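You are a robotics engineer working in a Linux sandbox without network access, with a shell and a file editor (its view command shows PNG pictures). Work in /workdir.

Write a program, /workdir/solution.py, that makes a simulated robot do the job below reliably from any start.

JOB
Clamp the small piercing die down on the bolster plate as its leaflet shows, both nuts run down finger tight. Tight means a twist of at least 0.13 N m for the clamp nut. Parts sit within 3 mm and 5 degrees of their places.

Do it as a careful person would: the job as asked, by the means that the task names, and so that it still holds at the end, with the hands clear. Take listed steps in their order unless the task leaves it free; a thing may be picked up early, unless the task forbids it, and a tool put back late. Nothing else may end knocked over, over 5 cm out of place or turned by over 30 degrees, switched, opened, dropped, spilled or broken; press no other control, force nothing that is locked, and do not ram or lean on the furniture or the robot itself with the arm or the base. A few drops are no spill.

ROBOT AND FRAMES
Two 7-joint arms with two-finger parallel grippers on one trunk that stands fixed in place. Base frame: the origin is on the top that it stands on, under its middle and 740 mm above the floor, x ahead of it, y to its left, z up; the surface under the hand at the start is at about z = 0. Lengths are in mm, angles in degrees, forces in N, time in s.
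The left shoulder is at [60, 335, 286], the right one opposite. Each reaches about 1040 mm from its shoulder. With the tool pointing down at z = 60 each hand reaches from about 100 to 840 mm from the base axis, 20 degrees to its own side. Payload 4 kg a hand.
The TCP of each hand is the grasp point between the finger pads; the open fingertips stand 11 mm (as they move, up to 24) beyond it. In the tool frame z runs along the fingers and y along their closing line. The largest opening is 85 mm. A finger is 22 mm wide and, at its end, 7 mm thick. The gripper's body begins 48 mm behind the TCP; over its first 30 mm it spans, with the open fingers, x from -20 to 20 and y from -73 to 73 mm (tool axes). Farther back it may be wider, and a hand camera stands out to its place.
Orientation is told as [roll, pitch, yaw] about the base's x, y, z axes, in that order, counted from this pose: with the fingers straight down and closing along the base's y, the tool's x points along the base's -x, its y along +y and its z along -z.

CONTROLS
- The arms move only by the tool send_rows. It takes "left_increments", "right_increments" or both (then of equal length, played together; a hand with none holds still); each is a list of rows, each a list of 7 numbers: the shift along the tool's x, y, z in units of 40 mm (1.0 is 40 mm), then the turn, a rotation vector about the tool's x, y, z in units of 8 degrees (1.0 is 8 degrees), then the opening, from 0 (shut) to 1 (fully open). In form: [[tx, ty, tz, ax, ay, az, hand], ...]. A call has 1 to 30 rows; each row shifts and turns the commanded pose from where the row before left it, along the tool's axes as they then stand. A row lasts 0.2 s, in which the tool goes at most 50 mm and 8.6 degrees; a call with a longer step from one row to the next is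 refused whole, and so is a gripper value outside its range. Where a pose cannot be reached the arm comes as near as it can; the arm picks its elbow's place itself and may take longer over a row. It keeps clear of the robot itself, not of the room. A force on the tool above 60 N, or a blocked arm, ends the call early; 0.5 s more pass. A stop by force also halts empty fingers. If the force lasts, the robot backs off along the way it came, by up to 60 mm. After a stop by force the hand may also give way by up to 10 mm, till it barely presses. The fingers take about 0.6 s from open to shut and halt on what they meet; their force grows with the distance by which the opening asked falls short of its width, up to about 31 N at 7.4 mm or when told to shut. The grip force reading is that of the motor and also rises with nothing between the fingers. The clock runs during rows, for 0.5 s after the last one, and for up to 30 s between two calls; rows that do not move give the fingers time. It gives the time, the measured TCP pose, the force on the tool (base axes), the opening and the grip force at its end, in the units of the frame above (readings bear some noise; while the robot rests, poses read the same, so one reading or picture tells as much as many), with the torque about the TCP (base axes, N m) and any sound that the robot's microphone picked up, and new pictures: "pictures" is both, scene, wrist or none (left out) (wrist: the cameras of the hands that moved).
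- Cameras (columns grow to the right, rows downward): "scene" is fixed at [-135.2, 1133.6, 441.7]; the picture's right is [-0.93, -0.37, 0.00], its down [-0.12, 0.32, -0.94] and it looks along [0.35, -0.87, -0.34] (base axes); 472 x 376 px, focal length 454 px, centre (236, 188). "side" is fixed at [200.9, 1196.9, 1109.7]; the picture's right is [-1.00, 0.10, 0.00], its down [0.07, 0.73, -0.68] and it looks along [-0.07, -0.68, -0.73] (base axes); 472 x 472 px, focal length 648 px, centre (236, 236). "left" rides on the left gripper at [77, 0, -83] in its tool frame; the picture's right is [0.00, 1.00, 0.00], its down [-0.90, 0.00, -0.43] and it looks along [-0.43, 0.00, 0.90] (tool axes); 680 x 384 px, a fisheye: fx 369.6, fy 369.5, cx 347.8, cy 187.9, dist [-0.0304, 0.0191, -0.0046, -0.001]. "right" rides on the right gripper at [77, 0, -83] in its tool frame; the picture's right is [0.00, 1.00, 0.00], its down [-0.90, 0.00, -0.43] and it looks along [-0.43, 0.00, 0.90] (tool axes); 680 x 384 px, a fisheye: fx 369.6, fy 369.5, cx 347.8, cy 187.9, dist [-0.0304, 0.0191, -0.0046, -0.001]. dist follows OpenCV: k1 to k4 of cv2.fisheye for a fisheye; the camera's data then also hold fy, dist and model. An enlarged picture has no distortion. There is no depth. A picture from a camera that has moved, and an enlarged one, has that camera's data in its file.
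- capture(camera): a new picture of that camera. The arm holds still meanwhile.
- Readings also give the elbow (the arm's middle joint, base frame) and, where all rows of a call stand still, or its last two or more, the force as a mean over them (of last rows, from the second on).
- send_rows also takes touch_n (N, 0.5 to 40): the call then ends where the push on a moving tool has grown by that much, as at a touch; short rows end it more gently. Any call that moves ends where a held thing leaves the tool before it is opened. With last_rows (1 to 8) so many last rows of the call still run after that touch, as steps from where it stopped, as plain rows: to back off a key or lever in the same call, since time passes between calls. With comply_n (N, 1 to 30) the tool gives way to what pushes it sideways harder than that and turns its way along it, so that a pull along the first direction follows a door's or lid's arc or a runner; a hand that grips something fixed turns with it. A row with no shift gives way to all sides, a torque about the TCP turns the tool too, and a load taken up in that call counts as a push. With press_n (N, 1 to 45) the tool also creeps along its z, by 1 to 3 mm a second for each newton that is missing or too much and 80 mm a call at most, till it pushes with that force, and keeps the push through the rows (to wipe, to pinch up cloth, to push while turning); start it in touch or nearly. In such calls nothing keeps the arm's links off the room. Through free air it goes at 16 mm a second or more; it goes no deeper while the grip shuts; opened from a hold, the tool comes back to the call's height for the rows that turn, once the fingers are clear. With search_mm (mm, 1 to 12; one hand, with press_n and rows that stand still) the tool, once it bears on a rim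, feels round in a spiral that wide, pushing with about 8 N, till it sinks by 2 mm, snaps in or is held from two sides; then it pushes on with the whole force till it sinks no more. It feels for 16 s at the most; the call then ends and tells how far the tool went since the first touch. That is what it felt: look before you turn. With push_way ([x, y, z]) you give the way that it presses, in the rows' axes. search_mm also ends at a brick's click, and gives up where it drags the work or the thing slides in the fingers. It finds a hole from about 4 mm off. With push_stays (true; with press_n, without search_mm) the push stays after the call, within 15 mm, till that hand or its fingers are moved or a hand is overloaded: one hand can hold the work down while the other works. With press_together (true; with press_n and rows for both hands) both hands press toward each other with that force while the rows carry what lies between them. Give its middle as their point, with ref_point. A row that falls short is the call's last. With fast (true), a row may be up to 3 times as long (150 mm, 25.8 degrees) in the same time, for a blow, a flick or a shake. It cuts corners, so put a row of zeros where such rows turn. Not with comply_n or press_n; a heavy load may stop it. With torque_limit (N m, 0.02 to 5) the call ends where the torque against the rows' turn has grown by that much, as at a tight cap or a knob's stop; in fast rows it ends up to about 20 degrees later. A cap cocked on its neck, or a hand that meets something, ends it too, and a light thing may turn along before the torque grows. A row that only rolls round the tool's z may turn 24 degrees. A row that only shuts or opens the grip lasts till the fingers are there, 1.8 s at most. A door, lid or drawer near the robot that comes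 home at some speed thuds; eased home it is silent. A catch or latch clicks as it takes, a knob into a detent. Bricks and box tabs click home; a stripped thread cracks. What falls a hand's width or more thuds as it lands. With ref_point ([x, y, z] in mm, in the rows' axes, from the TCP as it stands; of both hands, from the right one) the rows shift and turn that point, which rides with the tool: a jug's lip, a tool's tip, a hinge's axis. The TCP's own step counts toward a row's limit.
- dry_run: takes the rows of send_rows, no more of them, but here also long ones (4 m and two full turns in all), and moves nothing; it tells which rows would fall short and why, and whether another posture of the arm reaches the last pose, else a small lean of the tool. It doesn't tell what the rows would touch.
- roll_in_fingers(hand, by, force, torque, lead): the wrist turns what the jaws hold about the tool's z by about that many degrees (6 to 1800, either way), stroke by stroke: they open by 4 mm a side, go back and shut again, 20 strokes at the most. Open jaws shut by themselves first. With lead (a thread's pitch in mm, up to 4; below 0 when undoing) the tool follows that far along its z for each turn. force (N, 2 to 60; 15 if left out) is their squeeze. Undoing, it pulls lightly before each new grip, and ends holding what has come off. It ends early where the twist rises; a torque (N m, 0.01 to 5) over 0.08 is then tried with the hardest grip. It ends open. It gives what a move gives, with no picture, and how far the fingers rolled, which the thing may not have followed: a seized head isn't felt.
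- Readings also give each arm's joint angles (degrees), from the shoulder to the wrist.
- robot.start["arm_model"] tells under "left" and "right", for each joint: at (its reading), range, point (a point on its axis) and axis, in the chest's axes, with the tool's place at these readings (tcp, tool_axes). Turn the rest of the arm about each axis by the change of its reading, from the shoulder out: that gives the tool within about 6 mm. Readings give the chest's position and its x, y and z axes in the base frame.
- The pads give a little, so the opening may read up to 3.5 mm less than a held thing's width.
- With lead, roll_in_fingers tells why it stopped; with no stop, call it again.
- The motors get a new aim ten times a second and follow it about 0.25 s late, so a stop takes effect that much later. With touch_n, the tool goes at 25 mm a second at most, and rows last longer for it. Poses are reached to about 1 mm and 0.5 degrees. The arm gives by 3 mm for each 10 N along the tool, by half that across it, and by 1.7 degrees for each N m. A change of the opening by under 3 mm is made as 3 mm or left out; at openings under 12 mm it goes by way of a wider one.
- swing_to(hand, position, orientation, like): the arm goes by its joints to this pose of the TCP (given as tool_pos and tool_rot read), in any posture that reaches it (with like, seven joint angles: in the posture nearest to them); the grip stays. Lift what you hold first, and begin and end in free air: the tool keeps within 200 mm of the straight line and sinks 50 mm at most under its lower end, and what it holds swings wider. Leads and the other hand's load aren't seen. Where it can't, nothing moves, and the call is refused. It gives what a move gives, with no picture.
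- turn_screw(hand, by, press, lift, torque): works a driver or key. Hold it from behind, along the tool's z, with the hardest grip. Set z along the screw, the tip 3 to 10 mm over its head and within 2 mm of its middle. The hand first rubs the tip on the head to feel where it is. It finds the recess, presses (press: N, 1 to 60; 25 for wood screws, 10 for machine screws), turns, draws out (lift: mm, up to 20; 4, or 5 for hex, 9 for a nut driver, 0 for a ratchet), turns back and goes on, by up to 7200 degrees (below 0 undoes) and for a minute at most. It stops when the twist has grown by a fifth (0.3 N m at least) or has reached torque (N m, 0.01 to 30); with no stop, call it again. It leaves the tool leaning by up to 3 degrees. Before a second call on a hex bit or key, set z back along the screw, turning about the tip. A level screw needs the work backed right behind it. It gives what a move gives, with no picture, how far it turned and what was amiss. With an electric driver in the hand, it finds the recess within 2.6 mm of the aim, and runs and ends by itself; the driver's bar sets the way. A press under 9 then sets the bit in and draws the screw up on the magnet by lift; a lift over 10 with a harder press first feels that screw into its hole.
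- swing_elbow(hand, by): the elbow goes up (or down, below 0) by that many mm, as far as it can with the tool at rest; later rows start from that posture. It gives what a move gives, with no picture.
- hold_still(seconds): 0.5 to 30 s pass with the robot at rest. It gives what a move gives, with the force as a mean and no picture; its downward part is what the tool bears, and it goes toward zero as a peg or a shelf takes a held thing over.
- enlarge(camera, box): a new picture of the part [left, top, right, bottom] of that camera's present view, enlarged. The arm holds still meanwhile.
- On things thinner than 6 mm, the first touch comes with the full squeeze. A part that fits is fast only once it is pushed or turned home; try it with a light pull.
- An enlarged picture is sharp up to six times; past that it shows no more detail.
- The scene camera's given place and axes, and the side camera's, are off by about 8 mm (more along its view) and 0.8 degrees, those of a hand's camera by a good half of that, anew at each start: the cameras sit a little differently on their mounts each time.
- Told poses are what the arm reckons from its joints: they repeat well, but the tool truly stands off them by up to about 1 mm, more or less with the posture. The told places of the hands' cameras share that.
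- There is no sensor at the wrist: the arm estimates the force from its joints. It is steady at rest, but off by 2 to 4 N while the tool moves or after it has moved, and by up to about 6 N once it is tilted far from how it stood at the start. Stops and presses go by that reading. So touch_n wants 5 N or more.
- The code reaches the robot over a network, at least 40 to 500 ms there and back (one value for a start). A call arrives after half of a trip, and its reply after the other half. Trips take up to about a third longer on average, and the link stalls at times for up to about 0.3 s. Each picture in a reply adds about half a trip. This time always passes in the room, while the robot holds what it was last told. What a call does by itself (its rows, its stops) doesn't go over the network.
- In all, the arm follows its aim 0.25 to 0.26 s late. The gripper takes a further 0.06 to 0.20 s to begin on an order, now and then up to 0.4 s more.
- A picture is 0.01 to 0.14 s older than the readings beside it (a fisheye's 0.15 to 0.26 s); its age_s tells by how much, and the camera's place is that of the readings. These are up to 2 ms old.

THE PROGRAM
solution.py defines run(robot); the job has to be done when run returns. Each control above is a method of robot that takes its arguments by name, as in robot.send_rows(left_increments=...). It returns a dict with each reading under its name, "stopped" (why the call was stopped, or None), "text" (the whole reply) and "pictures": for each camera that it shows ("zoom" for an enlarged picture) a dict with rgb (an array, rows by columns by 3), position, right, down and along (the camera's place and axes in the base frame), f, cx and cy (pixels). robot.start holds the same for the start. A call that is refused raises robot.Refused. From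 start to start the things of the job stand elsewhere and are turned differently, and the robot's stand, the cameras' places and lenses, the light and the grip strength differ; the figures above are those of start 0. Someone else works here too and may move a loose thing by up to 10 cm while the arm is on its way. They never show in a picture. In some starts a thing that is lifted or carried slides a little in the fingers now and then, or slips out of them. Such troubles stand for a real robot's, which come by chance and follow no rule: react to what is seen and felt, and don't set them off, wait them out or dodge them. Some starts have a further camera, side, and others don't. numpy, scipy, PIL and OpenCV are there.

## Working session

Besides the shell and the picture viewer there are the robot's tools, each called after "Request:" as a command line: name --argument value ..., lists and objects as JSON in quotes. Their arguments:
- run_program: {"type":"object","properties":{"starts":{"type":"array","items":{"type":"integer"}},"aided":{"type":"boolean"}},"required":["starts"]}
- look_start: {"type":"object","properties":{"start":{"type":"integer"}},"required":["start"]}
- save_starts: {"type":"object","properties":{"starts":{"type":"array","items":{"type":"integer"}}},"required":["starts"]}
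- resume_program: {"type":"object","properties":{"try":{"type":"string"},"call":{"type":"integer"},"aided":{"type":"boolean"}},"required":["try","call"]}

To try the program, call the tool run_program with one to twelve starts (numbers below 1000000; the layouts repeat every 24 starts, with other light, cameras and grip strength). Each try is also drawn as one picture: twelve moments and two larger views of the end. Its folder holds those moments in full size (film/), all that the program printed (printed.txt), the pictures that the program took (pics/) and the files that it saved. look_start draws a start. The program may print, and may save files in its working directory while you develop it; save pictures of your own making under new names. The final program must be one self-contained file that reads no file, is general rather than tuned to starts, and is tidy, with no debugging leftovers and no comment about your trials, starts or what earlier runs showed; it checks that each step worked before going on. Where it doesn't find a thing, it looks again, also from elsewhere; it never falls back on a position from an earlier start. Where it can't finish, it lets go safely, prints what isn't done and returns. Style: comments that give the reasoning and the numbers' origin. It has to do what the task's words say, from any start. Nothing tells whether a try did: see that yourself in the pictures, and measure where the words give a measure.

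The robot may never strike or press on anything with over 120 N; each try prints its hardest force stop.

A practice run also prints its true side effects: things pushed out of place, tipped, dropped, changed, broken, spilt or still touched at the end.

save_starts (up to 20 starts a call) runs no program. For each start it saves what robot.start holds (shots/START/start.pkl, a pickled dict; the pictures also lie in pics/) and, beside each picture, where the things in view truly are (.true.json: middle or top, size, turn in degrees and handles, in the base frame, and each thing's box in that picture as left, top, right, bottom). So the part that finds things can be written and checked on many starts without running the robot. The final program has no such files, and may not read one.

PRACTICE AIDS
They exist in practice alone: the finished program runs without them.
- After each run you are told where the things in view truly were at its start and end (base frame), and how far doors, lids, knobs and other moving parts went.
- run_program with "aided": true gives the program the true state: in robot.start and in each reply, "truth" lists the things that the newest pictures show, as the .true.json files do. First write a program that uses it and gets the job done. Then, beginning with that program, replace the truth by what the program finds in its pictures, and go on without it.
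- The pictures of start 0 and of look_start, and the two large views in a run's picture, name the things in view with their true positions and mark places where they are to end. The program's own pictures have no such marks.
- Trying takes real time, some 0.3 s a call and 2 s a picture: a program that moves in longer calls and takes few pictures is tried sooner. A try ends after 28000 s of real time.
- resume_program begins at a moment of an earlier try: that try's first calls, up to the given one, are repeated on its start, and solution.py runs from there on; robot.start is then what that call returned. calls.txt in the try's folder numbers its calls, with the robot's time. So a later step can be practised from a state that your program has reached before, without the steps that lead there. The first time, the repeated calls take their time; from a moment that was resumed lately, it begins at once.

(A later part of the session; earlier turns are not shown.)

```bash
cd /workdir && cat src/d_arm.py src/e_bench.py
```

```text
# ---------------------------------------------------------------- the arms

DOWN = np.diag([-1.0, 1.0, -1.0])      # tool axes at roll, pitch and yaw zero
# The hand camera in the tool frame as the robot tells it; its true place on
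# the mount is measured at each start.
CAMERA = pose((77.0, 0.0, -83.8), turn([0, -25.48, 0]) @ turn([0, 0, 90]))
SHOULDER = {"left": np.array([60.0, 330.0, 286.0]), "right": np.array([60.0, -330.0, 286.0])}
UPPER_ARM, FOREARM, HAND = 420.8, 314.4, 309.5   # from robot.start["arm_model"]
LINK_RADIUS = 48.0
# Shoulder to wrist: 244 mm with the elbow at its stop, 735 mm stretched.
WRIST_RANGE = (256.0, 724.0)
# The arm's own mass in kg, as if it sat at elbow, wrist and TCP, and the moment in N m up to
# which the shoulder lifts it and a load smoothly; it stalls at a tenth more.
MASSES, SHOULDER_MOMENT = (2.0, 2.0, 1.2), 33.5
FULL_OPENING = 85.0
TOUCH = 8.0                            # N; the force reading wanders by up to 6 N on the move


def tip_reach(opening):
    """How far the fingertips stand beyond the TCP: they ride on links 57 mm long."""
    def along(width):
        return np.sqrt(57.15 ** 2 - (width / 2 - 5.0) ** 2)
    return 11.3 + along(opening) - along(FULL_OPENING)


def hand_boxes(opening):
    """The hand as boxes [low corner, high corner] in the tool frame; the first six are the fingers."""
    pad, tip = opening / 2, tip_reach(opening)
    finger = [[(-11, pad, tip - 40), (11, pad + 7.5, tip)],
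              [(-11, pad, tip - 40), (11, pad + 14, tip - 6)],
              [(-18, pad, tip - 60), (18, pad + 33, tip - 38)]]
    other = [[(low[0], -high[1], low[2]), (high[0], -low[1], high[2])] for low, high in finger]
    links = max(pad + 33, pad / 2 + 52)
    body = [[(-20, -links, tip - 78), (20, links, tip - 56)],
            [(-20, -70, -104), (20, 70, tip - 76)],
            [(-39, -39, -HAND), (39, 39, -98)],       # palm and wrist
            [(38, -16, -135), (101, 16, -84)],        # camera on its stalk
            [(38, -51, -178), (81, 51, -137)],        # the arm's own camera housing
            [(-56, -16, -130), (-30, 16, -84)]]       # plug housing
    return np.array(finger + other + body, float)


def box_corners(boxes):
    return np.array([corner for box in boxes for corner in itertools.product(*box.T)])


def box_solid(box):
    return np.c_[np.vstack([np.eye(3), -np.eye(3)]), np.r_[box[1], -box[0]]]


def box_gap(boxes, spheres):
    """Least distance between boxes and spheres [x, y, z, radius] given in the same frame."""
    if not len(spheres):
        return np.inf
    centres = spheres[None, :, :3]
    outside = np.maximum(np.maximum(boxes[:, :1] - centres, centres - boxes[:, 1:]), 0)
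    return (norm(outside, axis=2) - spheres[:, 3]).min()


def rod(start, end, radius):
    """A rod as a row of spheres."""
    count = int(norm(np.subtract(end, start)) / (0.6 * radius)) + 2
    return np.linspace([*start, radius], [*end, radius], count)


def rod_gap(start, end, spheres):
    """Least distance between the axis of a rod and spheres."""
    span = end - start
    share = np.clip((spheres[:, :3] - start) @ span / (span @ span), 0, 1)
    return (norm(start + np.outer(share, span) - spheres[:, :3], axis=1) - spheres[:, 3]).min()


def tool_pose(position, yaw, lean=(0, 0, 0)):
    """The tool pointing down, turned by the yaw and then leant by a level rotation vector."""
    return pose(position, turn(lean) @ turn([0, 0, yaw]) @ DOWN)


def yaw_and_lean(tool):
    axis = np.cross([0, 0, -1.0], tool[:3, 2])
    lean = axis / max(norm(axis), 1e-9) * tilt_of(tool)
    return yaw_of(turn(-lean) @ tool[:3, :3] @ DOWN), lean


class Load:
    """A thing in the fingers: its pose in the tool frame, and the opening that it keeps them at."""

    def __init__(self, thing, grip, held, width):
        self.thing, self.shape, self.grip, self.held, self.width = thing, grip.gives, grip, held, width


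class Arm:
    """One arm.  Rows are steps from the commanded pose, which is therefore kept in `aim`."""

    def __init__(self, robot, name):
        self.robot, self.name, self.shoulder = robot, name, SHOULDER[name]
        self.reply = robot.start
        self.aim = self.tool
        self.opening = FULL_OPENING      # as asked; 0 while gripping
        self.mount = CAMERA
        self.load = None

    def reading(self, key):
        return np.array(self.reply[f"{self.name}_{key}"], float)

    @property
    def tool(self):
        rotation = Rotation.from_euler("xyz", self.reading("tool_rot"), degrees=True).as_matrix()
        return pose(self.reading("tool_pos"), rotation @ DOWN)

    @property
    def width(self):
        return float(self.reading("width"))

    def links(self, tool):
        """Elbow and wrist for a pose, with the elbow straight up."""
        wrist = tool[:3, 3] - HAND * tool[:3, 2]
        span = wrist - self.shoulder
        hinge = np.array([-span[1], span[0], 0]) / norm(span[:2])
        lift = np.arccos(min(1.0, (UPPER_ARM ** 2 + span @ span - FOREARM ** 2) / (2 * UPPER_ARM * norm(span))))
        return self.shoulder + turn(-np.degrees(lift) * hinge) @ span * UPPER_ARM / norm(span), wrist

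    def strain(self, tool, mass):
        """How near a pose with a load takes the joints to their limits: 0 is easy, inf is out of reach."""
        elbow, wrist = self.links(tool)
        upper, forearm, distance = elbow - self.shoulder, wrist - elbow, norm(wrist - self.shoulder)
        bend_axis = np.cross(forearm, tool[:3, 2])
        bend = np.degrees(np.arctan2(norm(bend_axis), forearm @ tool[:3, 2]))
        roll = np.degrees(np.arctan2(abs(bend_axis @ tool[:3, 0]), -bend_axis @ tool[:3, 1]))
        levers = np.array([elbow, wrist, tool[:3, 3]])[:, :2] - self.shoulder[:2]
        moment = 9.81e-3 * norm(np.add(MASSES, (0, 0, mass)) @ levers)
        # Joints 6 and 7 end at 117 and 175 degrees; a straight wrist is singular, as is one over the shoulder.
        if not (WRIST_RANGE[0] <= distance <= WRIST_RANGE[1] and norm((upper + forearm)[:2]) > 120
                and 15 <= bend <= 110 and roll <= 165 and bend_axis @ np.cross(upper, forearm) > 0
                and moment <= SHOULDER_MOMENT):
            return np.inf
        return (max(0, 290 - distance, distance - 680) / 40 + max(0, roll - 110) / 50
                + max(0, moment + 3 - SHOULDER_MOMENT) / 2)

    def joints(self, tool):
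        """The joint angles of that posture: each joint in turn sets one more direction right."""
        model = self.robot.start["arm_model"][self.name]
        axes, points, tool_axes = (np.array(model[key]) for key in ("axis", "point", "tool_axes"))
        elbow, wrist = self.links(tool)
        upper, forearm = elbow - self.shoulder, wrist - elbow
        directions = [(axes[1], np.cross(upper, forearm)), (points[3] - points[1], upper),
                      (axes[3], np.cross(upper, forearm)), (points[5] - points[3], forearm),
                      (axes[5], np.cross(forearm, tool[:3, 2])), (tool_axes[2], tool[:3, 2]),
                      (tool_axes[1], tool[:3, 1])]
        turned, changes = np.eye(3), []
        for axis, (first, last) in zip(axes, directions):
            axis = turned @ axis
            first, last = np.cross(axis, turned @ first), np.cross(axis, last)
            changes.append(np.degrees(np.arctan2(axis @ np.cross(first, last), first @ last)))
            turned = turn(changes[-1] * axis) @ turned
        return wrap(np.add(model["at"], changes))

    def easy_yaw(self, point):
        """The yaw in the middle of joint 7's range, for a wrist over that point."""
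        return np.degrees(np.arctan2(point[1] - self.shoulder[1], point[0] - self.shoulder[0])) - 180

    def wound_yaw(self, tool):
        """Yaw counted so that going from one to another never crosses the stop of joint 7."""
        middle = self.easy_yaw(tool[:2, 3] - HAND * tool[:2, 2])
        return middle + wrap(yaw_and_lean(tool)[0] - middle)

    def steps(self, start, end, stride=36.0, sweep=7.5):
        """Poses from start (left out) to end, so many mm and degrees apart: by default, one row."""
        first, last = self.wound_yaw(start), self.wound_yaw(end)
        if norm(turn_vector(inv(start) @ end)) < 25 and norm(end[:3, 3] - start[:3, 3]) < 60:
            last = first + wrap(last - first)
        lean, last_lean = yaw_and_lean(start)[1], yaw_and_lean(end)[1]
        shift = end[:3, 3] - start[:3, 3]
        count = int(max(norm(shift) / stride, np.hypot(last - first, norm(last_lean - lean)) / sweep)) + 1
        return [tool_pose(start[:3, 3] + k * shift, first + k * (last - first), lean + k * (last_lean - lean))
                for k in np.arange(1, count + 1) / count]

    def rows(self, path):
        rows = []
        for before, after in zip([self.aim] + path, path):
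            step = inv(before) @ after
            rows.append([*map(float, np.r_[step[:3, 3] / 40, turn_vector(step) / 8]),
                         min(1.0, self.opening / FULL_OPENING)])
        return {f"{self.name}_increments": rows}

    def ask(self, control, **arguments):
        try:
            return control(**arguments)
        except self.robot.Refused as refusal:
            raise Trouble(f"the {self.name} arm refuses: {refusal}") from refusal

    def act(self, control, **arguments):
        """Make a call that moves the arm, and see that the load is still there; returns why it stopped, or None."""
        self.reply = self.ask(control, **arguments)
        self.aim, stopped = self.tool, self.reply["stopped"]
        if self.load and (abs(self.width - self.load.width) > 3 or "left the tool" in (stopped or "")):
            # Fingers that went on shutting might take hold of something else.
            load, self.load, self.opening = self.load, None, self.width
            load.thing.place, load.thing.doubtful = self.tool @ load.held @ inv(load.grip.frame), True
            raise Trouble(f"the {load.shape.name} has slipped out of the fingers")
        return stopped

    def play(self, path, **options):
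        """Send the poses as rows; returns why the arm stopped, or None."""
        for first in range(0, len(path), 30):
            part = path[first:first + 30]
            stopped = self.act(self.robot.send_rows, **self.rows(part), **options)
            error = inv(self.tool) @ part[-1]
            if stopped or norm(error[:3, 3]) > 10:
                return stopped or "the arm fell short"
            # In free air most of what is missing is sag, which the next move should make up for;
            # the rest is friction in the joints, which turns with the way they go.
            self.aim = part[-1] if options else self.tool @ nudge(0.3 * np.r_[error[:3, 3], turn_vector(error)])
        return None

    def move(self, goal, stride=36.0, **options):
        return self.play(self.steps(self.aim, goal, stride) + [goal], **options)

    def swing(self, goal):
        """Go to a pose by the joints.  Rows would let the elbow drift round till a joint is at its end."""
        angles = Rotation.from_matrix(goal[:3, :3] @ DOWN).as_euler("xyz", degrees=True)
        stopped = self.act(self.robot.swing_to, hand=self.name, position=goal[:3, 3].tolist(),
                           orientation=angles.tolist(), like=self.joints(goal).tolist())
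        if stopped:
            raise Trouble(f"the {self.name} arm stopped on its way: {stopped}")

    def home_in(self, goal):
        """Small moves till the measured pose is the goal, to the joints' play of 0.3 mm."""
        for _ in range(4):
            error = inv(self.tool) @ goal
            if norm(error[:3, 3]) < 0.3 and norm(turn_vector(error)) < 0.2:
                return
            self.move(goal)

    def lower(self, goal, force=TOUCH, **options):
        """Go to a pose by feel; returns why the arm stopped before it, or None."""
        return self.move(goal, stride=5.0, touch_n=force, **options)

    def feel_for_hole(self):
        """Feel round in a spiral till the load sinks over its posts, and push it down with 10 N."""
        down = [*map(float, -self.aim[2, :3])]
        self.act(self.robot.send_rows, **self.rows([self.aim] * 3), press_n=10, search_mm=4, push_way=down)

    def can_follow(self, path):
        """The robot's own word on a path: it knows its joints and its body."""
        some = [path[k] for k in np.unique(np.linspace(0, len(path) - 1, 30).astype(int))]
        return not self.ask(self.robot.dry_run, **self.rows(some)).get(f"{self.name} hand would fall short")

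    def set_opening(self, opening):
        self.opening = float(np.clip(opening, 0, FULL_OPENING))
        self.play([self.aim] * 3)

    def fingers(self):
        """The fingers as solids in the tool frame."""
        return [box_solid(box) for box in hand_boxes(self.width)[:6]]

    def look(self, point=None, radius=None):
        """An enlarged picture round a point, or of all that the fingers leave free."""
        box = [70.0, 0.0, 625.0, 270.0]
        if point is not None:
            lens = self.robot.start["pictures"][self.name]
            seen = apply(inv(self.tool @ self.mount), point)
            angle = np.arctan2(norm(seen[:2]), seen[2])          # the fisheye is nearly equidistant
            middle = [lens["cx"], lens["cy"]] + lens["f"] * angle * seen[:2] / max(norm(seen[:2]), 1e-9)
            half = lens["f"] * np.arctan2(radius, norm(seen))
            size = np.array(lens["rgb"].shape[1::-1])
            middle = np.clip(middle, 20, size - 20)
            box = [*map(float, np.r_[np.maximum(middle - half, 0), np.minimum(middle + half, size)])]
        picture = self.ask(self.robot.enlarge, camera=self.name, box=box)["pictures"]["zoom"]
        # The camera's axes are told more finely than the tool's angles.
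        axes = np.array([picture["right"], picture["down"], picture["along"]]).T @ CAMERA[:3, :3].T
        tool = pose(self.reading("tool_pos"), Rotation.from_matrix(axes).as_matrix())
        return Shot(picture, tool, self.mount, self.fingers())


# ---------------------------------------------------------------- the bench

BENCH = np.array([(-100.0, -360.0), (720.0, 780.0)])    # corners of the part of the bench top that is in reach
# The bolster is bolted to the bench.  Counted from its middle, there stand:
WALL_BEHIND = 385.0                    # the wall
NEXT_JOB = -400.0                      # the things of the next job, from here on to the right
NEXT_LEAFLET = (190.0, -750.0)         # and that job's leaflet
# The robot's camera pole (foot, bracket, leaning tube) and the columns of its arms.
ROBOT_BODY = np.vstack(
    [np.c_[arc(0, 0, 40, 50, spacing=5)[:, :3], np.full(63, 3.0)], rod((0, 0, 40), (0, 0, 80), 36),
     rod((-5, 0, 100), (-180, 0, 800), 22)]
    + [rod((-120, y, 90), (65, y, 90), 11) for y in (-25, -8, 8, 25)]
    + [rod((*shoulder[:2], 0), (*shoulder[:2], 300), 49) for shoulder in SHOULDER.values()])
PARTS = {DIE: 1, WASHER: 2, HEEL: 2, RISER: 2, STRAP: 2, NUT: 2}
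# Heights in the finished stack.
RISER_TOP = PLATE_TOP + RISER.height
SHOE_TOP = RISER_TOP + DIE.level
STRAP_TOP = SHOE_TOP + STRAP.height
WASHER_TOP = STRAP_TOP + WASHER.height
ON_PILOT = STUD_TOP - 10.0             # a nut drops over the stud's plain end till its foot is here
# Grid of the search in a wide view, and the least score that a true find has there.
WIDE_SEARCH = {RISER: (1.5, 0.6), DIE: (2.0, 0.45), HEEL: (1.5, 0.55), STRAP: (2.0, 0.5),
               WASHER: (1.5, 0.65), NUT: (1.0, 0.55), BOLSTER: (3.0, 0.3), BLANK: (3.0, 0.5),
               FALLEN[RISER]: (1.5, 0.55), FALLEN[HEEL]: (2.0, 0.0), FALLEN[NUT]: (1.5, 0.0)}
BY_COLOUR = (FALLEN[HEEL], FALLEN[NUT])                 # from afar, these have too faint an outline
BEYOND_DOUBT = 1.6                     # no false find in wide views has that much support
PATCH = 1.22                           # what a patch counts for: in two views, just short of that


def sightings(shots, shape, floor=0.0, area=BENCH):
    """Where a shape shows in wide views, the best supported place first: [(support, pose)]."""
    step, least = WIDE_SEARCH[shape]
    finds = []
    for shot in shots:
        low, high = np.maximum(shot.tool[:2, 3] - 330, area[0]), np.minimum(shot.tool[:2, 3] + 330, area[1])
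        if (high < low + 20).any():
            continue
        if shape in BY_COLOUR:
            finds += [(PATCH, place) for place in patches(shot, shape, low, high, step, floor)]
        else:
            finds += [(score, place) for score, place in search(shot, shape, low, high, step, floor, 8)
                      if score > least and right_colour(shot, shape, place)]
    finds.sort(key=lambda find: -find[0])
    places = []
    for score, place in finds:
        if all(apart(place, other) > max(16, 0.8 * shape.size[1]) for _, other in places):
            # A print or a reflection does not lie at the same spot in a second view.
            again = [other_score for other_score, other in finds if apart(place, other) < 12]
            places.append((score + 0.3 * sum(again[1:2]), place))
    return sorted(places, key=lambda find: -find[0])


def leaflet_face(place, spacing, inset=0.0):
    """The leaning face of a leaflet as touching spheres, drawn back from the front and the sides if asked."""
    half = np.array([0, LEAFLET.size[1] / 2 - inset, 0])
    points = np.vstack([np.linspace(middle - half, middle + half, int(2 * half[1] / spacing) + 1)
                        for middle in np.linspace(0, FACE_TOP, int(norm(FACE_TOP) / spacing) + 1)])
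    return np.c_[apply(place @ flat(inset), points), np.full(len(points), spacing / 2)]


class Thing:
    """A shape at a pose."""

    def __init__(self, shape, place):
        self.shape, self.place = shape, place
        self.doubtful = False            # it has only shown faintly from afar, or was last seen falling

    def covers(self, point, margin=0.0):
        return (abs(apply(inv(self.place), point)[:2]) < self.shape.size[:2] / 2 + margin).all()

    def seen_at(self, place, shape):
        """Take a new pose; of those that look alike, the one nearest to the old pose."""
        change = yaw_of(inv(self.place) @ place)
        self.shape, self.doubtful = shape, False
        self.place = place @ flat(yaw=(wrap(change, self.shape.period) if self.shape.period else 0) - change)


class Bench:
    """What is known to stand where."""

    def __init__(self):
        self.bolster = None              # a Thing
        self.leaflet = None              # its pose
        self.brush = 0.0                 # how far the hand may push it aside
        self.others = []                 # Things that are no part of the job
        self.loose, self.mounted = [], {}    # Things; the mounted ones by the number of their step
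        self.mirages = []                # Things of wide views that were not there on a close look

    def things(self):
        return [self.bolster] + self.others + self.loose + list(self.mounted.values())

    def tall(self):
        """Spheres for all that rises above the carrying height."""
        spheres = [ROBOT_BODY]
        if self.bolster:
            x, y, _ = self.bolster.place[:3, 3]
            spheres += [[[x + WALL_BEHIND + 1e5, 0, 0, 1e5]], leaflet_face(flat(x, y) @ flat(*NEXT_LEAFLET), 30)]
        if self.leaflet is not None:
            spheres.append(leaflet_face(self.leaflet, 10, self.brush))
        return np.vstack(spheres)

    def spheres(self, without=None):
        """Spheres for everything but one thing."""
        posts = [rod(*apply(self.bolster.place, [(x, y, bottom), (x, y, top + 3 - radius)]), radius)
                 for x, y, radius, bottom, top in BOLSTER.posts]
        # The next job's loose things are under 15 mm tall.
        next_job = [rod((150, y, 0), (600, y, 0), 15) for y in self.bolster.place[1, 3] + NEXT_JOB - np.arange(0, 150, 30)]
        return np.vstack([self.tall()] + posts + next_job
                         + [thing.shape.spheres(thing.place) for thing in self.things() if thing is not without])

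    def ground(self, point):
        """Height of the broad surface at a point."""
        if self.bolster.covers(point):
            return PLATE_TOP
        return REST_FLOOR if self.on_rest(point) else 0.0

    def floors(self, thing):
        """The heights at which a part may have come to lie, round about where it is thought to be."""
        floors = {0} | {round(other.place[2, 3] + top) for other in [self.bolster, *self.mounted.values()]
                        if other.covers(thing.place[:3, 3], 25) for top in (other.shape.level, other.shape.height)}
        if thing.shape is WASHER:
            floors |= {REST_FLOOR, REST.height}
        if thing.shape is NUT and WASHER_TOP in floors:
            floors.add(ON_PILOT)
        return sorted(floors)

    def on_rest(self, point):
        return any(thing.shape is REST and thing.covers(point) for thing in self.others)

    def taken(self, place, without=None):
        """Whether something else that is known to be there fills the place of a pose."""
        point = place[:3, 3]
        x, y, _ = apply(inv(self.leaflet), point)
        return (x > 0 and abs(y) < LEAFLET.size[1] / 2) or any(
            thing is not without and thing.shape is not REST and thing.covers(point)
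            and point[2] < thing.place[2, 3] + thing.shape.level - 3
            for thing in self.things())

    def screens(self, without=None):
        """The solids of everything but one thing."""
        return moved_solids(self.leaflet, LEAFLET.solids) + [
            solid for thing in self.things() if thing is not without and not thing.doubtful
            for solid in moved_solids(thing.place, thing.shape.solids)]

    def missing(self):
        """The parts that are neither mounted nor known to lie somewhere, one entry for each."""
        return [part for part, count in PARTS.items()
                for _ in range(count - sum(thing.shape.part is part for thing in self.things()))]

    def lose(self, thing):
        """A thing is not where it was thought to be."""
        self.loose.remove(thing)
        if thing.doubtful:
            self.mirages.append(thing)

    def candidates(self, shots, shape, floors):
        """(Support, Thing) for whatever looks like the shape in wide views, lying at one of these heights."""
        corners = apply(self.bolster.place, BOLSTER.corners)[:, :2]
        on_bolster = corners.min(axis=0), corners.max(axis=0)
        on_bench = (BENCH[0, 0], self.bolster.place[1, 3] + NEXT_JOB), BENCH[1]
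        found = []
        for floor in floors:
            places = sightings(shots, shape, floor, on_bolster if floor >= PLATE_TOP else on_bench)
            for support, place in [find for find in places if not self.taken(find[1])][:5]:
                place, share = (place, 0.0) if shape in BY_COLOUR else best_fit(shots, shape, place)
                vain = sum(other.shape is shape and apart(place, other.place) < 12 for other in self.mirages)
                found.append((support + share - 0.4 * vain, Thing(shape, place)))
        return found

    def admit(self, found, least):
        """Add those of the candidates that have enough support, as long as their kind is missing."""
        for support, thing in sorted(found, key=lambda find: -find[0]):
            part = thing.shape.part
            if support > least and part in self.missing() and not any(
                    other.shape.part is part and apart(thing.place, other.place) < 0.8 * part.size[1]
                    for other in self.things()):
                thing.doubtful = support < BEYOND_DOUBT or thing.shape is not part
                self.loose.append(thing)
                note('stock', part.name, thing.shape is not part, support, thing.place[:3, 3], float(yaw_of(thing.place)))

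    def take_stock(self, shots, least):
        """Add the missing parts that wide views show with at least that much support."""
        for part in dict.fromkeys(self.missing()):
            # Parts stand on the bench, and washers lie on their rest.
            found = self.candidates(shots, part, [0, REST.height] if part is WASHER else [0])
            self.admit(found, BEYOND_DOUBT)
            if part in self.missing():
                # One that has fallen may lie on the bolster, or on its side, and half hidden.
                views = [shot.behind(self.screens()) for shot in shots]
                found += self.candidates(views, part, [PLATE_TOP, SHOE_TOP, STRAP_TOP])
                if part in FALLEN:
                    found += self.candidates(views, FALLEN[part], [0, PLATE_TOP])
                self.admit(found, least)
        # The rest shows little of itself, but it lies under the two washers.
        washers = [thing.place[:3, 3] for thing in self.loose if thing.shape is WASHER and thing.place[2, 3] > 6]
        if len(washers) == 2 and abs(norm(washers[1] - washers[0]) - RIB_SPACING) < 5:
            along = washers[1] - washers[0]
            self.others = [thing for thing in self.others if thing.shape is not REST] + [
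                Thing(REST, flat(*np.mean(washers, axis=0)[:2], 0, np.degrees(np.arctan2(along[1], along[0]))))]
```

```bash
cd /workdir && cat src/f_plan.py
```

```text
# ---------------------------------------------------------------- planning

OVER_ALL = 305.0                       # TCP height at which the fingertips clear the leaflet
PARK = {"left": tool_pose((150, 670, OVER_ALL), -105), "right": tool_pose((290, -540, OVER_ALL), -150)}
CARRY = STUD_TOP + 22                  # nothing in the hand travels lower than this
APPROACH = 30.0                        # the last stretch to a thing is made along the fingers, by feel
PLAY = 10.0                            # the fingers open this much wider than what they take
LEANS = (0, 10, -10, 20, -20, 26, -26, 35, -35)
UPRIGHT = (0,)                         # and in the middle: for a nut, which is turned about the tool's axis
# A fallen part is taken with the tool leaning thus; a quarter turn later it stands, and the tool
# leans about as far the other way.
RIGHTING = (45, -45, 37, -37, 53, -53)


class Grip:
    """A way to hold a shape: `pose` is the tool's in the shape's frame."""

    def __init__(self, shape, direction, width, lean=0, along=0.0, tip=None):
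        # The tool leans about its closing line, so the pads stay flat on the thing.  Its axis goes
        # through the middle of what the pads cover; the fingers' lowest corner is at the height `tip`.
        tip = shape.tip if tip is None else tip
        rotation = turn([0, 0, direction - 90]) @ turn([0, lean, 0]) @ DOWN
        middle = (max(tip, 0) + shape.height) / 2
        self.depth = (middle - tip - 11 * abs(rotation[2, 0])) / abs(rotation[2, 2])
        # A nut taken askew may turn till its flats lie on the pads.
        self.askew = wrap(direction - 30, 60) if shape is NUT else 0
        self.width = shape.size[1] if self.askew else width
        centre = apply(flat(yaw=direction - 90), (along, 0, middle))
        self.pose = pose(centre + (self.depth - tip_reach(self.width)) * rotation[:, 2], rotation)
        self.opening, self.lean = width + PLAY, lean
        # What is set down, and its pose in the shape's frame: a part is stood up on its far end.
        righting = lean in RIGHTING
        self.gives = shape.part if righting else shape
        self.frame = shape.frames[int(rotation[1, 2] < 0)] if righting else np.eye(4)
        self.back = 60.0 * righting      # so far back along the fingers, the camera has it in view
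        # Fingers that reach below the thing let it go this high.
        lowest = self.tips(inv(self.frame))[:, 2].min()
        self.drop = 1.5 - lowest if lowest < 0.9 else 0.0
        # Things slide in the fingers by several mm, so a grip on less than 10 mm is a poor one.
        if righting:
            self.cost = abs(abs(lean) - 45) / 10 + max(0, 5 - self.depth - along * np.sign(-lean)) / 2 + self.drop / 4
        else:
            self.cost = abs(lean) / 10 + abs(self.askew) / 8 + abs(along) / 5 + max(0, 10 - shape.height + tip)

    def tips(self, place):
        """The corners of the fingertips, for a thing at that place."""
        return apply(place @ self.pose, [(11 * a, (self.width / 2 + 4) * b, tip_reach(self.width)) for a, b in SIGNS])

    def over(self, place):
        """The tool's pose at the carrying height, over a thing at that place."""
        tool = place @ self.pose
        return raised(tool @ flat(z=-self.back), CARRY - place[2, 3] + self.back * tool[2, 2])

    def release(self, target):
        """The place of the shape at the moment when it is let go for a target."""
        return raised(target, self.drop) @ inv(self.frame)


@functools.cache
def grips_of(shape, leans, deep):
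    """The ways to hold a shape, the best first; deep ones reach below it."""
    # Things can also be taken off their middle, where there is no room for better.
    shares = (0,) if leans is UPRIGHT else (0, 0.15, -0.15, 0.3, -0.3) if shape.period else (0, 0.2, -0.2)
    grips = [Grip(shape, direction, width, lean, share * shape.size[0 if direction % 180 else 1], tip)
             for direction, width in shape.grips if leans is not RIGHTING or direction % 180 == 0
             for share in shares for lean in leans
             for tip in ([shape.tip, REST_FLOOR + 2 - REST.height] if deep else [shape.tip])]
    return sorted((grip for grip in grips if grip.depth > -0.5 and grip.drop < 8), key=lambda grip: grip.cost)


def alike(shape, place):
    """The poses that are as good as this one."""
    period = 30 if shape is NUT else shape.period or 30
    return [place @ flat(yaw=yaw) for yaw in range(0, 360, period)]


def hand_gap(tool, boxes, spheres):
    """Least distance from boxes in the tool frame to spheres."""
    near = spheres[norm(spheres[:, :3] - apply(tool, (0, 0, -130)), axis=1) - spheres[:, 3] < 230]
    return box_gap(boxes, np.c_[apply(inv(tool), near[:, :3]), near[:, 3]])


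class Planner:
    """Chooses arms, grips and routes that keep clear of what is on the bench."""

    def __init__(self, bench, arms):
        self.bench, self.arms = bench, arms
        self.active = None               # the arm that is not parked
        self.failed = []                 # (arm, tool pose) that were tried in vain

    def arms_in_turn(self):
        return sorted(self.arms, key=lambda arm: arm is not self.active)

    @contextlib.contextmanager
    def trying(self, arm, tool):
        """If the way to a grip runs into trouble, later plans keep away from that grip."""
        try:
            yield
        except Trouble:
            self.failed.append((arm, tool))
            raise

    def parked_other(self, arm):
        """Spheres for the other arm, with the 15 mm that the robot itself keeps from it."""
        other = next(other for other in self.arms if other is not arm)
        corners = [other.shoulder * [1, 1, 0], other.shoulder, *other.links(PARK[other.name]), PARK[other.name][:3, 3]]
        return np.vstack([rod(a, b, LINK_RADIUS + 15) for a, b in zip(corners, corners[1:])])

    @staticmethod
    def room(arm, tool, boxes, spheres, mass):
        """(Room round hand and forearm, strain) at a pose with a load; no room if it is out of reach."""
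        strain = arm.strain(tool, mass)
        if strain == np.inf:
            return -np.inf, strain
        elbow, wrist = arm.links(tool)
        high = spheres[spheres[:, 2] + spheres[:, 3] > 200]
        links = min(rod_gap(elbow, wrist, high), rod_gap(wrist, wrist + 140 * tool[:3, 2], high))
        return min(hand_gap(tool, boxes, spheres), links - LINK_RADIUS), strain

    def effort(self, arm, place, grip, spheres):
        """How hard it is to come straight down to a grip on a thing at that place; inf if it can't be."""
        tool, boxes = place @ grip.pose, hand_boxes(grip.opening)
        failures = sum(arm is tried and norm(tool[:3, 3] - there[:3, 3]) < 20
                       and norm(turn_vector(inv(tool) @ there)) < 25 for tried, there in self.failed)
        tips, body = grip.tips(place), apply(tool, box_corners(boxes[6:])) - (0, 0, 5)
        if any(point[2] < self.bench.ground(point) + 0.3 for point in [*tips, *body[body[:, 2] < PLATE_TOP]]):
            return np.inf
        spheres = spheres[spheres[:, 2] + spheres[:, 3] > tips[:, 2].min() - 0.3]
        worst = 0.0
        for there in (tool, tool @ flat(z=-APPROACH), raised(tool, 30), raised(tool, 60), grip.over(place)):
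            gap, strain = self.room(arm, there, boxes, spheres, grip.gives.mass)
            if gap < 1.0:
                return np.inf
            worst = max(worst, strain + max(0, 8 - gap) / 2)
        return worst + 10 * failures

    def transfer(self, thing, targets, leans=LEANS):
        """The easiest (cost, arm, grip, target) that takes a thing to one of the targets."""
        best, spheres = (np.inf, None, None, None), self.bench.spheres(without=thing)
        on_rib = self.bench.on_rest(thing.place[:3, 3]) and abs(thing.place[2, 3] - REST.height) < 1
        for arm in self.arms_in_turn():
            around = np.vstack([spheres, self.parked_other(arm)])
            for grip in grips_of(thing.shape, leans, deep=on_rib and thing.shape is WASHER):
                cost = grip.cost + 0.5 * (arm is not self.active)
                if cost >= best[0]:
                    break
                cost += self.effort(arm, thing.place, grip, around)
                for target in targets:
                    if cost < best[0]:
                        total = cost + self.effort(arm, grip.release(target), grip, around)
                        best = (total, arm, grip, target) if total < best[0] else best
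        return best

    def free_spots(self, thing):
        """Spots in the open middle of the bench, roomy and near ones first; each as poses at several yaws."""
        spheres = self.bench.spheres(without=thing)
        spheres = spheres[spheres[:, 2] - spheres[:, 3] < CARRY]
        grid = np.array(list(itertools.product(range(180, 560, 20), range(-100, 620, 20))), float)
        room = np.array([(norm(spheres[:, :2] - point, axis=1) - spheres[:, 3]).min() for point in grid])
        spots = []
        for index in np.argsort(0.1 * norm(grid - thing.place[:2, 3], axis=1) - np.minimum(room, 100)):
            spot = flat(*grid[index])
            if room[index] > thing.shape.radius + 15 and not self.bench.taken(spot) \
                    and all(apart(spot, other) > 80 for other in spots):
                spots.append(spot)
        return [[spot @ flat(yaw=yaw) for yaw in range(0, 360, 45)] for spot in spots[:6]]

    def by_way_of_bench(self, thing, targets, leans):
        """Where no one grip serves both ends: a transfer to a free spot from which one does."""
        start, best = thing.place, (np.inf, None, None, None)
        for stops in self.free_spots(thing):
            for stop in stops:
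                thing.place = stop
                onward = self.transfer(thing, targets, leans)[0]
                thing.place = start
                if onward < best[0]:
                    cost, *rest = self.transfer(thing, [stop])
                    best = (cost + onward, *rest) if cost + onward < best[0] else best
            if best[1]:
                break
        return best

    def views_of(self, thing):
        """(Arm, pose) from which to look at a thing; near ones and those that show most of it first."""
        x, y, z = apply(thing.place, thing.shape.middle)
        around = arc(x, y, z, thing.shape.radius + 8, spacing=thing.shape.radius / 2)[:, :3]
        screens = self.bench.screens(without=thing)
        views = [(arm, tool_pose((x, y, height), arm.easy_yaw((x, y)) + yaw)) for height in (CARRY + 35, OVER_ALL)
                 for arm in self.arms_in_turn() for yaw in (0, 45, -45, 90, -90, 135, -135)]
        return sorted(views, key=lambda view: hidden(around, (view[1] @ CAMERA)[:3, 3], screens, 0).mean()
                      + 0.3 * (view[1][2, 3] > OVER_ALL - 1) + 0.1 * (view[0] is not self.active))

    def route(self, arm, goal):
        """Poses from where the arm is to a goal; both are at the carrying height or above."""
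        boxes, mass = hand_boxes(arm.width if arm.load else max(arm.width, arm.opening)), 0.0
        if arm.load:
            corners, mass = apply(arm.load.held, arm.load.shape.corners), arm.load.shape.mass
            boxes = np.vstack([boxes, [[corners.min(axis=0), corners.max(axis=0)]]])
        spheres = np.vstack([self.bench.tall(), self.parked_other(arm)])
        start = arm.aim
        # A wide berth on the way, or what the ends allow.
        gaps = [self.room(arm, end, boxes, spheres, mass)[0] for end in (start, goal)]
        least = min([25.0] + [gap - 2 for gap in gaps if gap > -np.inf])
        if gaps[1] < 0:
            raise Trouble(f"no room for the {arm.name} hand where it should go")
        halfway = (arm.wound_yaw(start) + arm.wound_yaw(goal)) / 2
        side = np.sign(arm.shoulder[1])
        for via in (None, (330, 260 * side), (330, 100), (330, 520 * side), (230, 100 * side)):
            for height in (0, 190, 240, OVER_ALL, OVER_ALL + 45):
                first, last = (raised(end, max(0, height - end[2, 3])) for end in (start, goal))
                middle = [tool_pose((*via, max(first[2, 3], last[2, 3])), halfway)] if via else []
                corners = [start, first] + middle + [last, goal]
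                legs = [(a, b) for a, b in zip(corners, corners[1:]) if not np.allclose(a, b)]
                path = [step for leg in legs for step in arm.steps(*leg)]
                if all(self.room(arm, step, boxes, spheres, mass)[0] >= least for step in path[1:]):
                    # The joints take a curve from one pose to the next: 4 mm off the line in 100 mm.
                    return [step for leg in legs for step in arm.steps(*leg, 100.0 if least > 10 else 50.0, 35.0)]
        raise Trouble(f"no clear way for the {arm.name} arm")
```

```bash
cd /workdir && sed -n 1,290p src/g_job.py
```

```text
# ---------------------------------------------------------------- the job

# Hand places (x, y, yaw) from which every spot of the bench is seen from two sides.
SURVEY = {"left": [(420, 520, -130), (190, 560, -120), (280, 240, -190)],
          "right": [(230, -30, -150), (420, -70, -170), (340, 170, -110)]}
# The leaflet's steps: each part with its seat on the bolster and the top of the posts that it goes
# over.  A strap has its bend over the middle of the heel block and its open end on the die's shoe.
STEPS = ([(RISER, flat(side * DOWEL_X, 0, PLATE_TOP, 90), DOWEL_TOP) for side in (1, -1)]
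         + [(DIE, flat(0, 0, RISER_TOP), DOWEL_TOP)]
         + [(HEEL, flat(side * RING_X, 0, PLATE_TOP), PLATE_TOP) for side in (1, -1)]
         + [(STRAP, flat(yaw=yaw) @ flat(RING_X - 38, 0, SHOE_TOP), STUD_TOP) for yaw in (0, 180)]
         + [(WASHER, flat(side * STUD_X, 0, STRAP_TOP), STUD_TOP) for side in (1, -1)]
         + [(NUT, flat(side * STUD_X, 0, WASHER_TOP), STUD_TOP) for side in (1, -1)])
HOVER = 14.0                           # a part is checked this far above what it will meet
DOWN_WITHIN = 2.5                      # the arm and the pictures tell a height to about 1 mm each
TWIST = 0.28                           # N m: twice what is asked, since the wrist only estimates it
SEEN, PLAINLY_SEEN = 0.5, 0.7          # share of its outline that a part shows when it is there
OFF_SEAT, OFF_ANGLE = 2.2, 3.5         # of the 3 mm and 5 degrees allowed, leaving room for error


def nearly_at(thing, target):
    """Whether a thing stands so near a target, or on its thread over it, that it need not be lifted."""
    error = inv(target) @ thing.place
    return (apart(thing.place, target) < 12 and abs(yaw_of(error)) < 20 and tilt_of(error) < 5
            and error[2, 3] < DOWN_WITHIN + (thing.shape is NUT) * (ON_PILOT - WASHER_TOP))


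class Job:
    def __init__(self, robot):
        self.robot = robot
        self.arms = [Arm(robot, "left"), Arm(robot, "right")]
        self.bench = Bench()
        self.planner = Planner(self.bench, self.arms)
        self.thing = None                # the part that is being worked on

    # ------------------------------------------------------------ getting about

    def travel(self, arm, goal):
        """Go to a pose at the carrying height or above, with the other arm parked."""
        if self.planner.active is not arm:
            self.park()
        self.planner.active = arm
        for step in self.planner.route(arm, goal):
            arm.swing(step)
        if not arm.load and abs(arm.width - arm.opening) > 2:
            arm.set_opening(arm.opening)

    def park(self):
        arm = self.planner.active
        if arm:
            self.travel(arm, PARK[arm.name])

    def try_travel(self, arm, goal):
        """Travel to a pose that can be done without; whether there was a way."""
        try:
            self.planner.route(arm, goal)
        except Trouble:
            return False
        self.travel(arm, goal)
        return True

    def rise(self, arm):
        """Straight up, till hand and load are at the carrying height."""
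        lowest = apply(arm.aim, (0, 0, tip_reach(arm.width)))[2] - 11 * abs(arm.aim[2, 0])
        if arm.load:
            lowest = min(lowest, apply(arm.aim @ arm.load.held, arm.load.shape.corners)[:, 2].min())
        stopped = lowest < CARRY - 1 and arm.move(raised(arm.aim, CARRY - lowest), stride=18.0)
        if stopped:
            raise Trouble(f"the {arm.name} arm stopped as it rose: {stopped}")

    def let_go(self, arm):
        arm.load = None
        arm.set_opening(arm.width + PLAY)
        self.rise(arm)

    # ------------------------------------------------------------ finding things

    def survey(self, arm, turned=0):
        arm.opening = FULL_OPENING
        return [arm.look() for x, y, yaw in SURVEY[arm.name]
                if self.try_travel(arm, tool_pose((x, y, OVER_ALL), yaw + turned))]

    def measure_camera(self, arm):
        """Four views of the bolster, a quarter turn apart and from two heights."""
        plate = self.bench.bolster.place
        outward = arm.easy_yaw(plate[:2, 3])
        for side in (1, -1):
            shots = []
            for along, height, yaw in ((-40, 240, -135), (40, 150, -45), (-40, 150, 45), (40, 240, 135)):
                self.travel(arm, tool_pose(apply(plate, (side * along, 0, height)), outward + side * yaw))
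                shots.append(arm.look(apply(plate, (side * along / 2, 0, 40)), 130))
            mount, plate, share = calibrate(shots, plate)
            note('calibrate', arm.name, six(inv(CAMERA) @ mount), six(plate), share)
            if share > 0.65:
                arm.mount, self.bench.bolster.place = mount, plate
                return
        raise Trouble(f"the {arm.name} camera's views of the bolster do not agree")

    def get_bearings(self):
        """Find the bolster, measure both cameras against it, and map the bench."""
        bench, shots = self.bench, []
        for arm in self.arms:
            arm.swing(tool_pose((*arm.aim[:2, 3], OVER_ALL), arm.easy_yaw(arm.aim[:2, 3])))
        self.arms[1].swing(PARK["right"])
        for arm in self.arms:
            own = self.survey(arm)
            for turned in (50, -50, None):
                found = [] if bench.bolster else sightings(own, BOLSTER)
                if found and found[0][0] > 0.6:
                    bench.bolster = Thing(BOLSTER, found[0][1])
                if bench.bolster:
                    break
                if turned is None:
                    raise Trouble("the bolster plate is not to be seen")
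                own += self.survey(arm, turned)
            shots += own
            self.measure_camera(arm)
            for shot in own:
                shot.mount = arm.mount
        bench.leaflet = find_leaflet(shots)
        bench.others = [Thing(BLANK, place) for _, place in sightings(shots, BLANK)
                        if not bench.bolster.covers(place[:3, 3], 60) and not bench.taken(place)][:1]
        note('leaflet', bench.leaflet[:2, 3], float(yaw_of(bench.leaflet)), [thing.place[:2, 3] for thing in bench.others])
        self.take_stock(shots, 1.35)

    def take_stock(self, shots, least):
        """Note the missing parts that wide views show, and have a close look at the doubtful ones."""
        self.bench.take_stock(shots, least)
        for thing in list(self.bench.loose):
            if thing.doubtful:
                self.look_up(thing)

    def restock(self):
        """Look round, from ever new sides and with ever less doubt; whether no part is missing."""
        shots = []
        for turned, least in ((0, 1.35), (50, 1.2), (-50, 1.0), (100, 0.9)):
            for arm in self.planner.arms_in_turn():
                if self.bench.missing():
                    shots = shots[-3:] + self.survey(arm, turned)
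                    self.take_stock(shots, least)
        return not self.bench.missing()

    def go_to_see(self, thing):
        """Take a hand to where its camera has a good view of a thing; returns that arm, or None."""
        return next((arm for arm, view in self.planner.views_of(thing) if self.try_travel(arm, view)), None)

    def look_up(self, thing):
        """Go to where a thing should be and look; if it is not there, it counts as missing."""
        if thing.doubtful:
            thing.place = flat(*thing.place[:2, 3], np.mean(self.bench.floors(thing)), yaw_of(thing.place))
        arm = self.go_to_see(thing)
        if not (arm and self.spot(arm, thing)):
            self.bench.lose(thing)

    def close_look(self, arm, thing, margin):
        shot = arm.look(apply(thing.place, thing.shape.middle), thing.shape.radius + margin)
        return shot.behind(self.bench.screens(without=thing))

    def spot(self, arm, thing):
        """Look closely for a thing where it was last seen, standing or on its side; whether it is there."""
        part, spot = thing.shape.part, thing.place[:2, 3]
        # What falls from the hand bounces by up to about 40 mm.
        reach, floors = (45, self.bench.floors(thing)) if thing.doubtful else (24, [thing.place[2, 3]])
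        shots, fits = [self.close_look(arm, thing, reach + 6)], {}
        note('shot', 'spot', shots[0], part, thing.place)
        for shape in (part, FALLEN[part]) if part in FALLEN else (part,):
            finds = [find for floor in floors for find in
                     search(shots[0], shape, spot - reach, spot + reach, WIDE_SEARCH[shape][0] / 2, floor, 3)]
            tried = [best_fit(shots, shape, place) for score, place in sorted(finds, key=lambda find: -find[0])[:6]
                     if not self.bench.taken(place, without=thing)
                     and (score > 0.85 or score > 0.35 and right_colour(shots[0], shape, place))]
            note('spot', shape.name, shape is not part, floors, sorted([round(find[0], 2) for find in finds])[::-1][:4], [round(fit[1], 2) for fit in tried])
            if tried:
                fits[shape] = max(tried, key=lambda fit: fit[1])
        if not fits:
            return False
        best, share = max(fits.values(), key=lambda fit: fit[1])
        if thing.doubtful or share < PLAINLY_SEEN:
            # It may lie higher, lower or aslant.  A second view from another side settles that.
            thing.place = best
            view = raised(arm.aim, 20)
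            for yaw in (70, -70, 35, -35):
                if self.try_travel(arm, flat(*best[:2, 3], 0, yaw) @ flat(*-spot) @ view):
                    shots.append(self.close_look(arm, thing, 30))
                    note('shot', 'spot2', shots[1], part, thing.place)
                    break
            fits = {shape: self.fit_freely(shots, Thing(shape, place)) for shape, (place, _) in fits.items()}
        shape = max(fits, key=lambda shape: fits[shape][1] + 0.05 * (shape is thing.shape))
        place, share = fits[shape]
        # The edges of a known thing can pass for a part that is sunk into it.
        if share < SEEN or self.bench.taken(place, without=thing):
            return False
        thing.seen_at(place, shape)
        return True

    def fit_freely(self, shots, guess):
        """Pose and share for a thing at any height and tilt, starting from a fit to the first shot."""
        shape, ray = guess.shape, guess.place[:3, 3] - shots[0].camera[:3, 3]
        free, share = max((best_fit(shots, shape, pose(ray * z / ray[2]) @ guess.place, ANYHOW, (6, 4) + NARROWING)
                           for z in (0, 6, -6, 12, -12)), key=lambda fit: fit[1])
        x, y, z = apply(free, shape.middle) - shape.middle
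        ground = self.bench.ground(free[:3, 3])
        # More unknowns always fit a little better, so they have to earn their place.
        fits = [(0.15, free, share),
                (0.07, *refine(shots, shape, flat(x, y, max(z, ground), yaw_of(free)), AT_ANY_HEIGHT))]
        fits += [(0, *refine(shots, shape, flat(x, y, floor, yaw_of(free)), ON_TABLE))
                 for floor in {ground, *self.bench.floors(guess)} if floor == ground or abs(floor - z) < 6]
        note(' two views', shape is not shape.part, [round(fit[2], 2) for fit in fits], six(free))
        return max((fit for fit in fits if apply(fit[1], shape.middle)[2] > ground + shape.height / 2 - 1.5),
                   key=lambda fit: fit[2] - fit[0])[1:]

    # ------------------------------------------------------------ handling

    def take_hold(self, arm, thing, grip):
        """Grip a thing that the hand stands over."""
        shape, goal = thing.shape, thing.place @ grip.pose
        near = goal @ flat(z=-max(APPROACH, shape.height - shape.tip + 10))
        path = arm.steps(arm.aim, near, 20.0) + [near]
        with self.planner.trying(arm, goal):
            if not arm.can_follow(path + [goal]):
                raise Trouble(f"the {arm.name} arm cannot get at the {shape.name} that way")
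            stopped = arm.play(path)
            if not stopped:
                arm.home_in(near)
                stopped = arm.lower(goal)
            note(' down', stopped, six(inv(goal) @ arm.tool), arm.reading('force'))
            if stopped and arm.tool[2, 3] > goal[2, 3] + 1.5:
                raise Trouble(f"the fingers met something on their way to the {shape.name}")
        arm.home_in(goal)
        arm.set_opening(0)
        note(' grip', arm.width, grip.width, six(inv(goal) @ arm.tool), arm.reading('force'))
        if not grip.width - 4.5 < arm.width < grip.opening - PLAY + 1.5:
            raise Trouble(f"the fingers shut to {arm.width:.0f} mm at the {shape.name}")
        # The pads have set it straight.  It has not left its place yet, so its height is
        # known, and one picture shows how it sits in the hand.
        guess = arm.tool @ inv(grip.pose)
        guess[2, 3] = thing.place[2, 3]
        shot = arm.look(apply(guess, shape.middle), norm(shape.size) / 2 + 6).behind(self.bench.screens(without=thing))
        spread = (1.5, 1.5, 1.0, 0.01, 0.01, 1 + abs(grip.askew) / 4 if shape.period else 0.01)
        place, share = max((refine([shot], shape, guess @ flat(yaw=yaw), spread) for yaw in {0, grip.askew}),
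                           key=lambda fit: fit[1])
        note('shot', 'held', shot, shape, guess)
        note(' held', share, six(inv(guess) @ place))
        if share < SEEN:
            raise Trouble(f"the {shape.name} does not sit in the fingers as it should")
        arm.load = Load(thing, grip, inv(shot.tool) @ place @ grip.frame, arm.width)

    def check_hold(self, arm):
        """See anew how the load sits in the fingers, for it may have slid."""
        shape, held = arm.load.shape, arm.load.held
        shot = arm.look(apply(arm.tool @ held, shape.middle), norm(shape.size) / 2 + 10)
        fits = []
        for slide in (0, 3, 6, 9, 12):
            # Between flat pads it can shift along the tool's x and z and turn about its y.
            slid = inv(shot.tool) @ raised(shot.tool @ held, -slide)
            pivot = pose(apply(slid, shape.middle))
            x, share = align([shot], shape,
                             lambda x, shot: (shot.tool @ pivot @ nudge(x) @ inv(pivot) @ slid, shot.camera),
                             (1.5, 0.6, 2, 0.3, 2, 0.3), NARROWING)
            fits.append((share - 0.05 * (slide > 0), pivot @ nudge(x) @ inv(pivot) @ slid))
        share, seen = max(fits, key=lambda fit: fit[0])
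        note(' in hand', [round(fit[0], 2) for fit in fits], six(inv(held) @ seen), arm.width)
        note('shot', 'hold', shot, shape, shot.tool @ held)
        if share > SEEN:
            arm.load.held = seen

    def plate_shift(self, arm, point):
        """How the bolster round a point seems to be displaced in the arm's present posture.

        The arm misjudges its own place by a millimetre or two, differently in each posture.
        Load and bolster seen from one and the same place share that error, so it drops out.
        """
        plate = self.bench.bolster.place
        shot = arm.look(point, 110).behind(self.bench.screens(without=arm.load and arm.load.thing))
        if arm.load:
            shot = shot.behind(moved_solids(arm.tool @ arm.load.held, arm.load.shape.solids))
        seen, share = refine([shot], BOLSTER, plate, (1.5, 1.5, 1.0, 0.15, 0.15, 0.3), (4, 3, 2, 1.2, 0.8))
        note(' plate', share, apply(seen @ inv(plate), point) - point, turn_vector(seen @ inv(plate)))
        note('shot', 'plate', shot, BOLSTER, plate)
        return seen @ inv(plate) if share > SEEN else np.eye(4)

    def put(self, arm, place, posts=0.0, short=0.0):
        """Set the load down at a place, or `short` above it, over posts that rise so high from there.

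        The thing is then noted at that place as the arm reckons it in its present posture.
        """
        load = arm.load
        target = place = place @ flat(yaw=yaw_of(load.grip.pose @ load.held) if load.grip.askew else 0)

        def tool_for(height):
```

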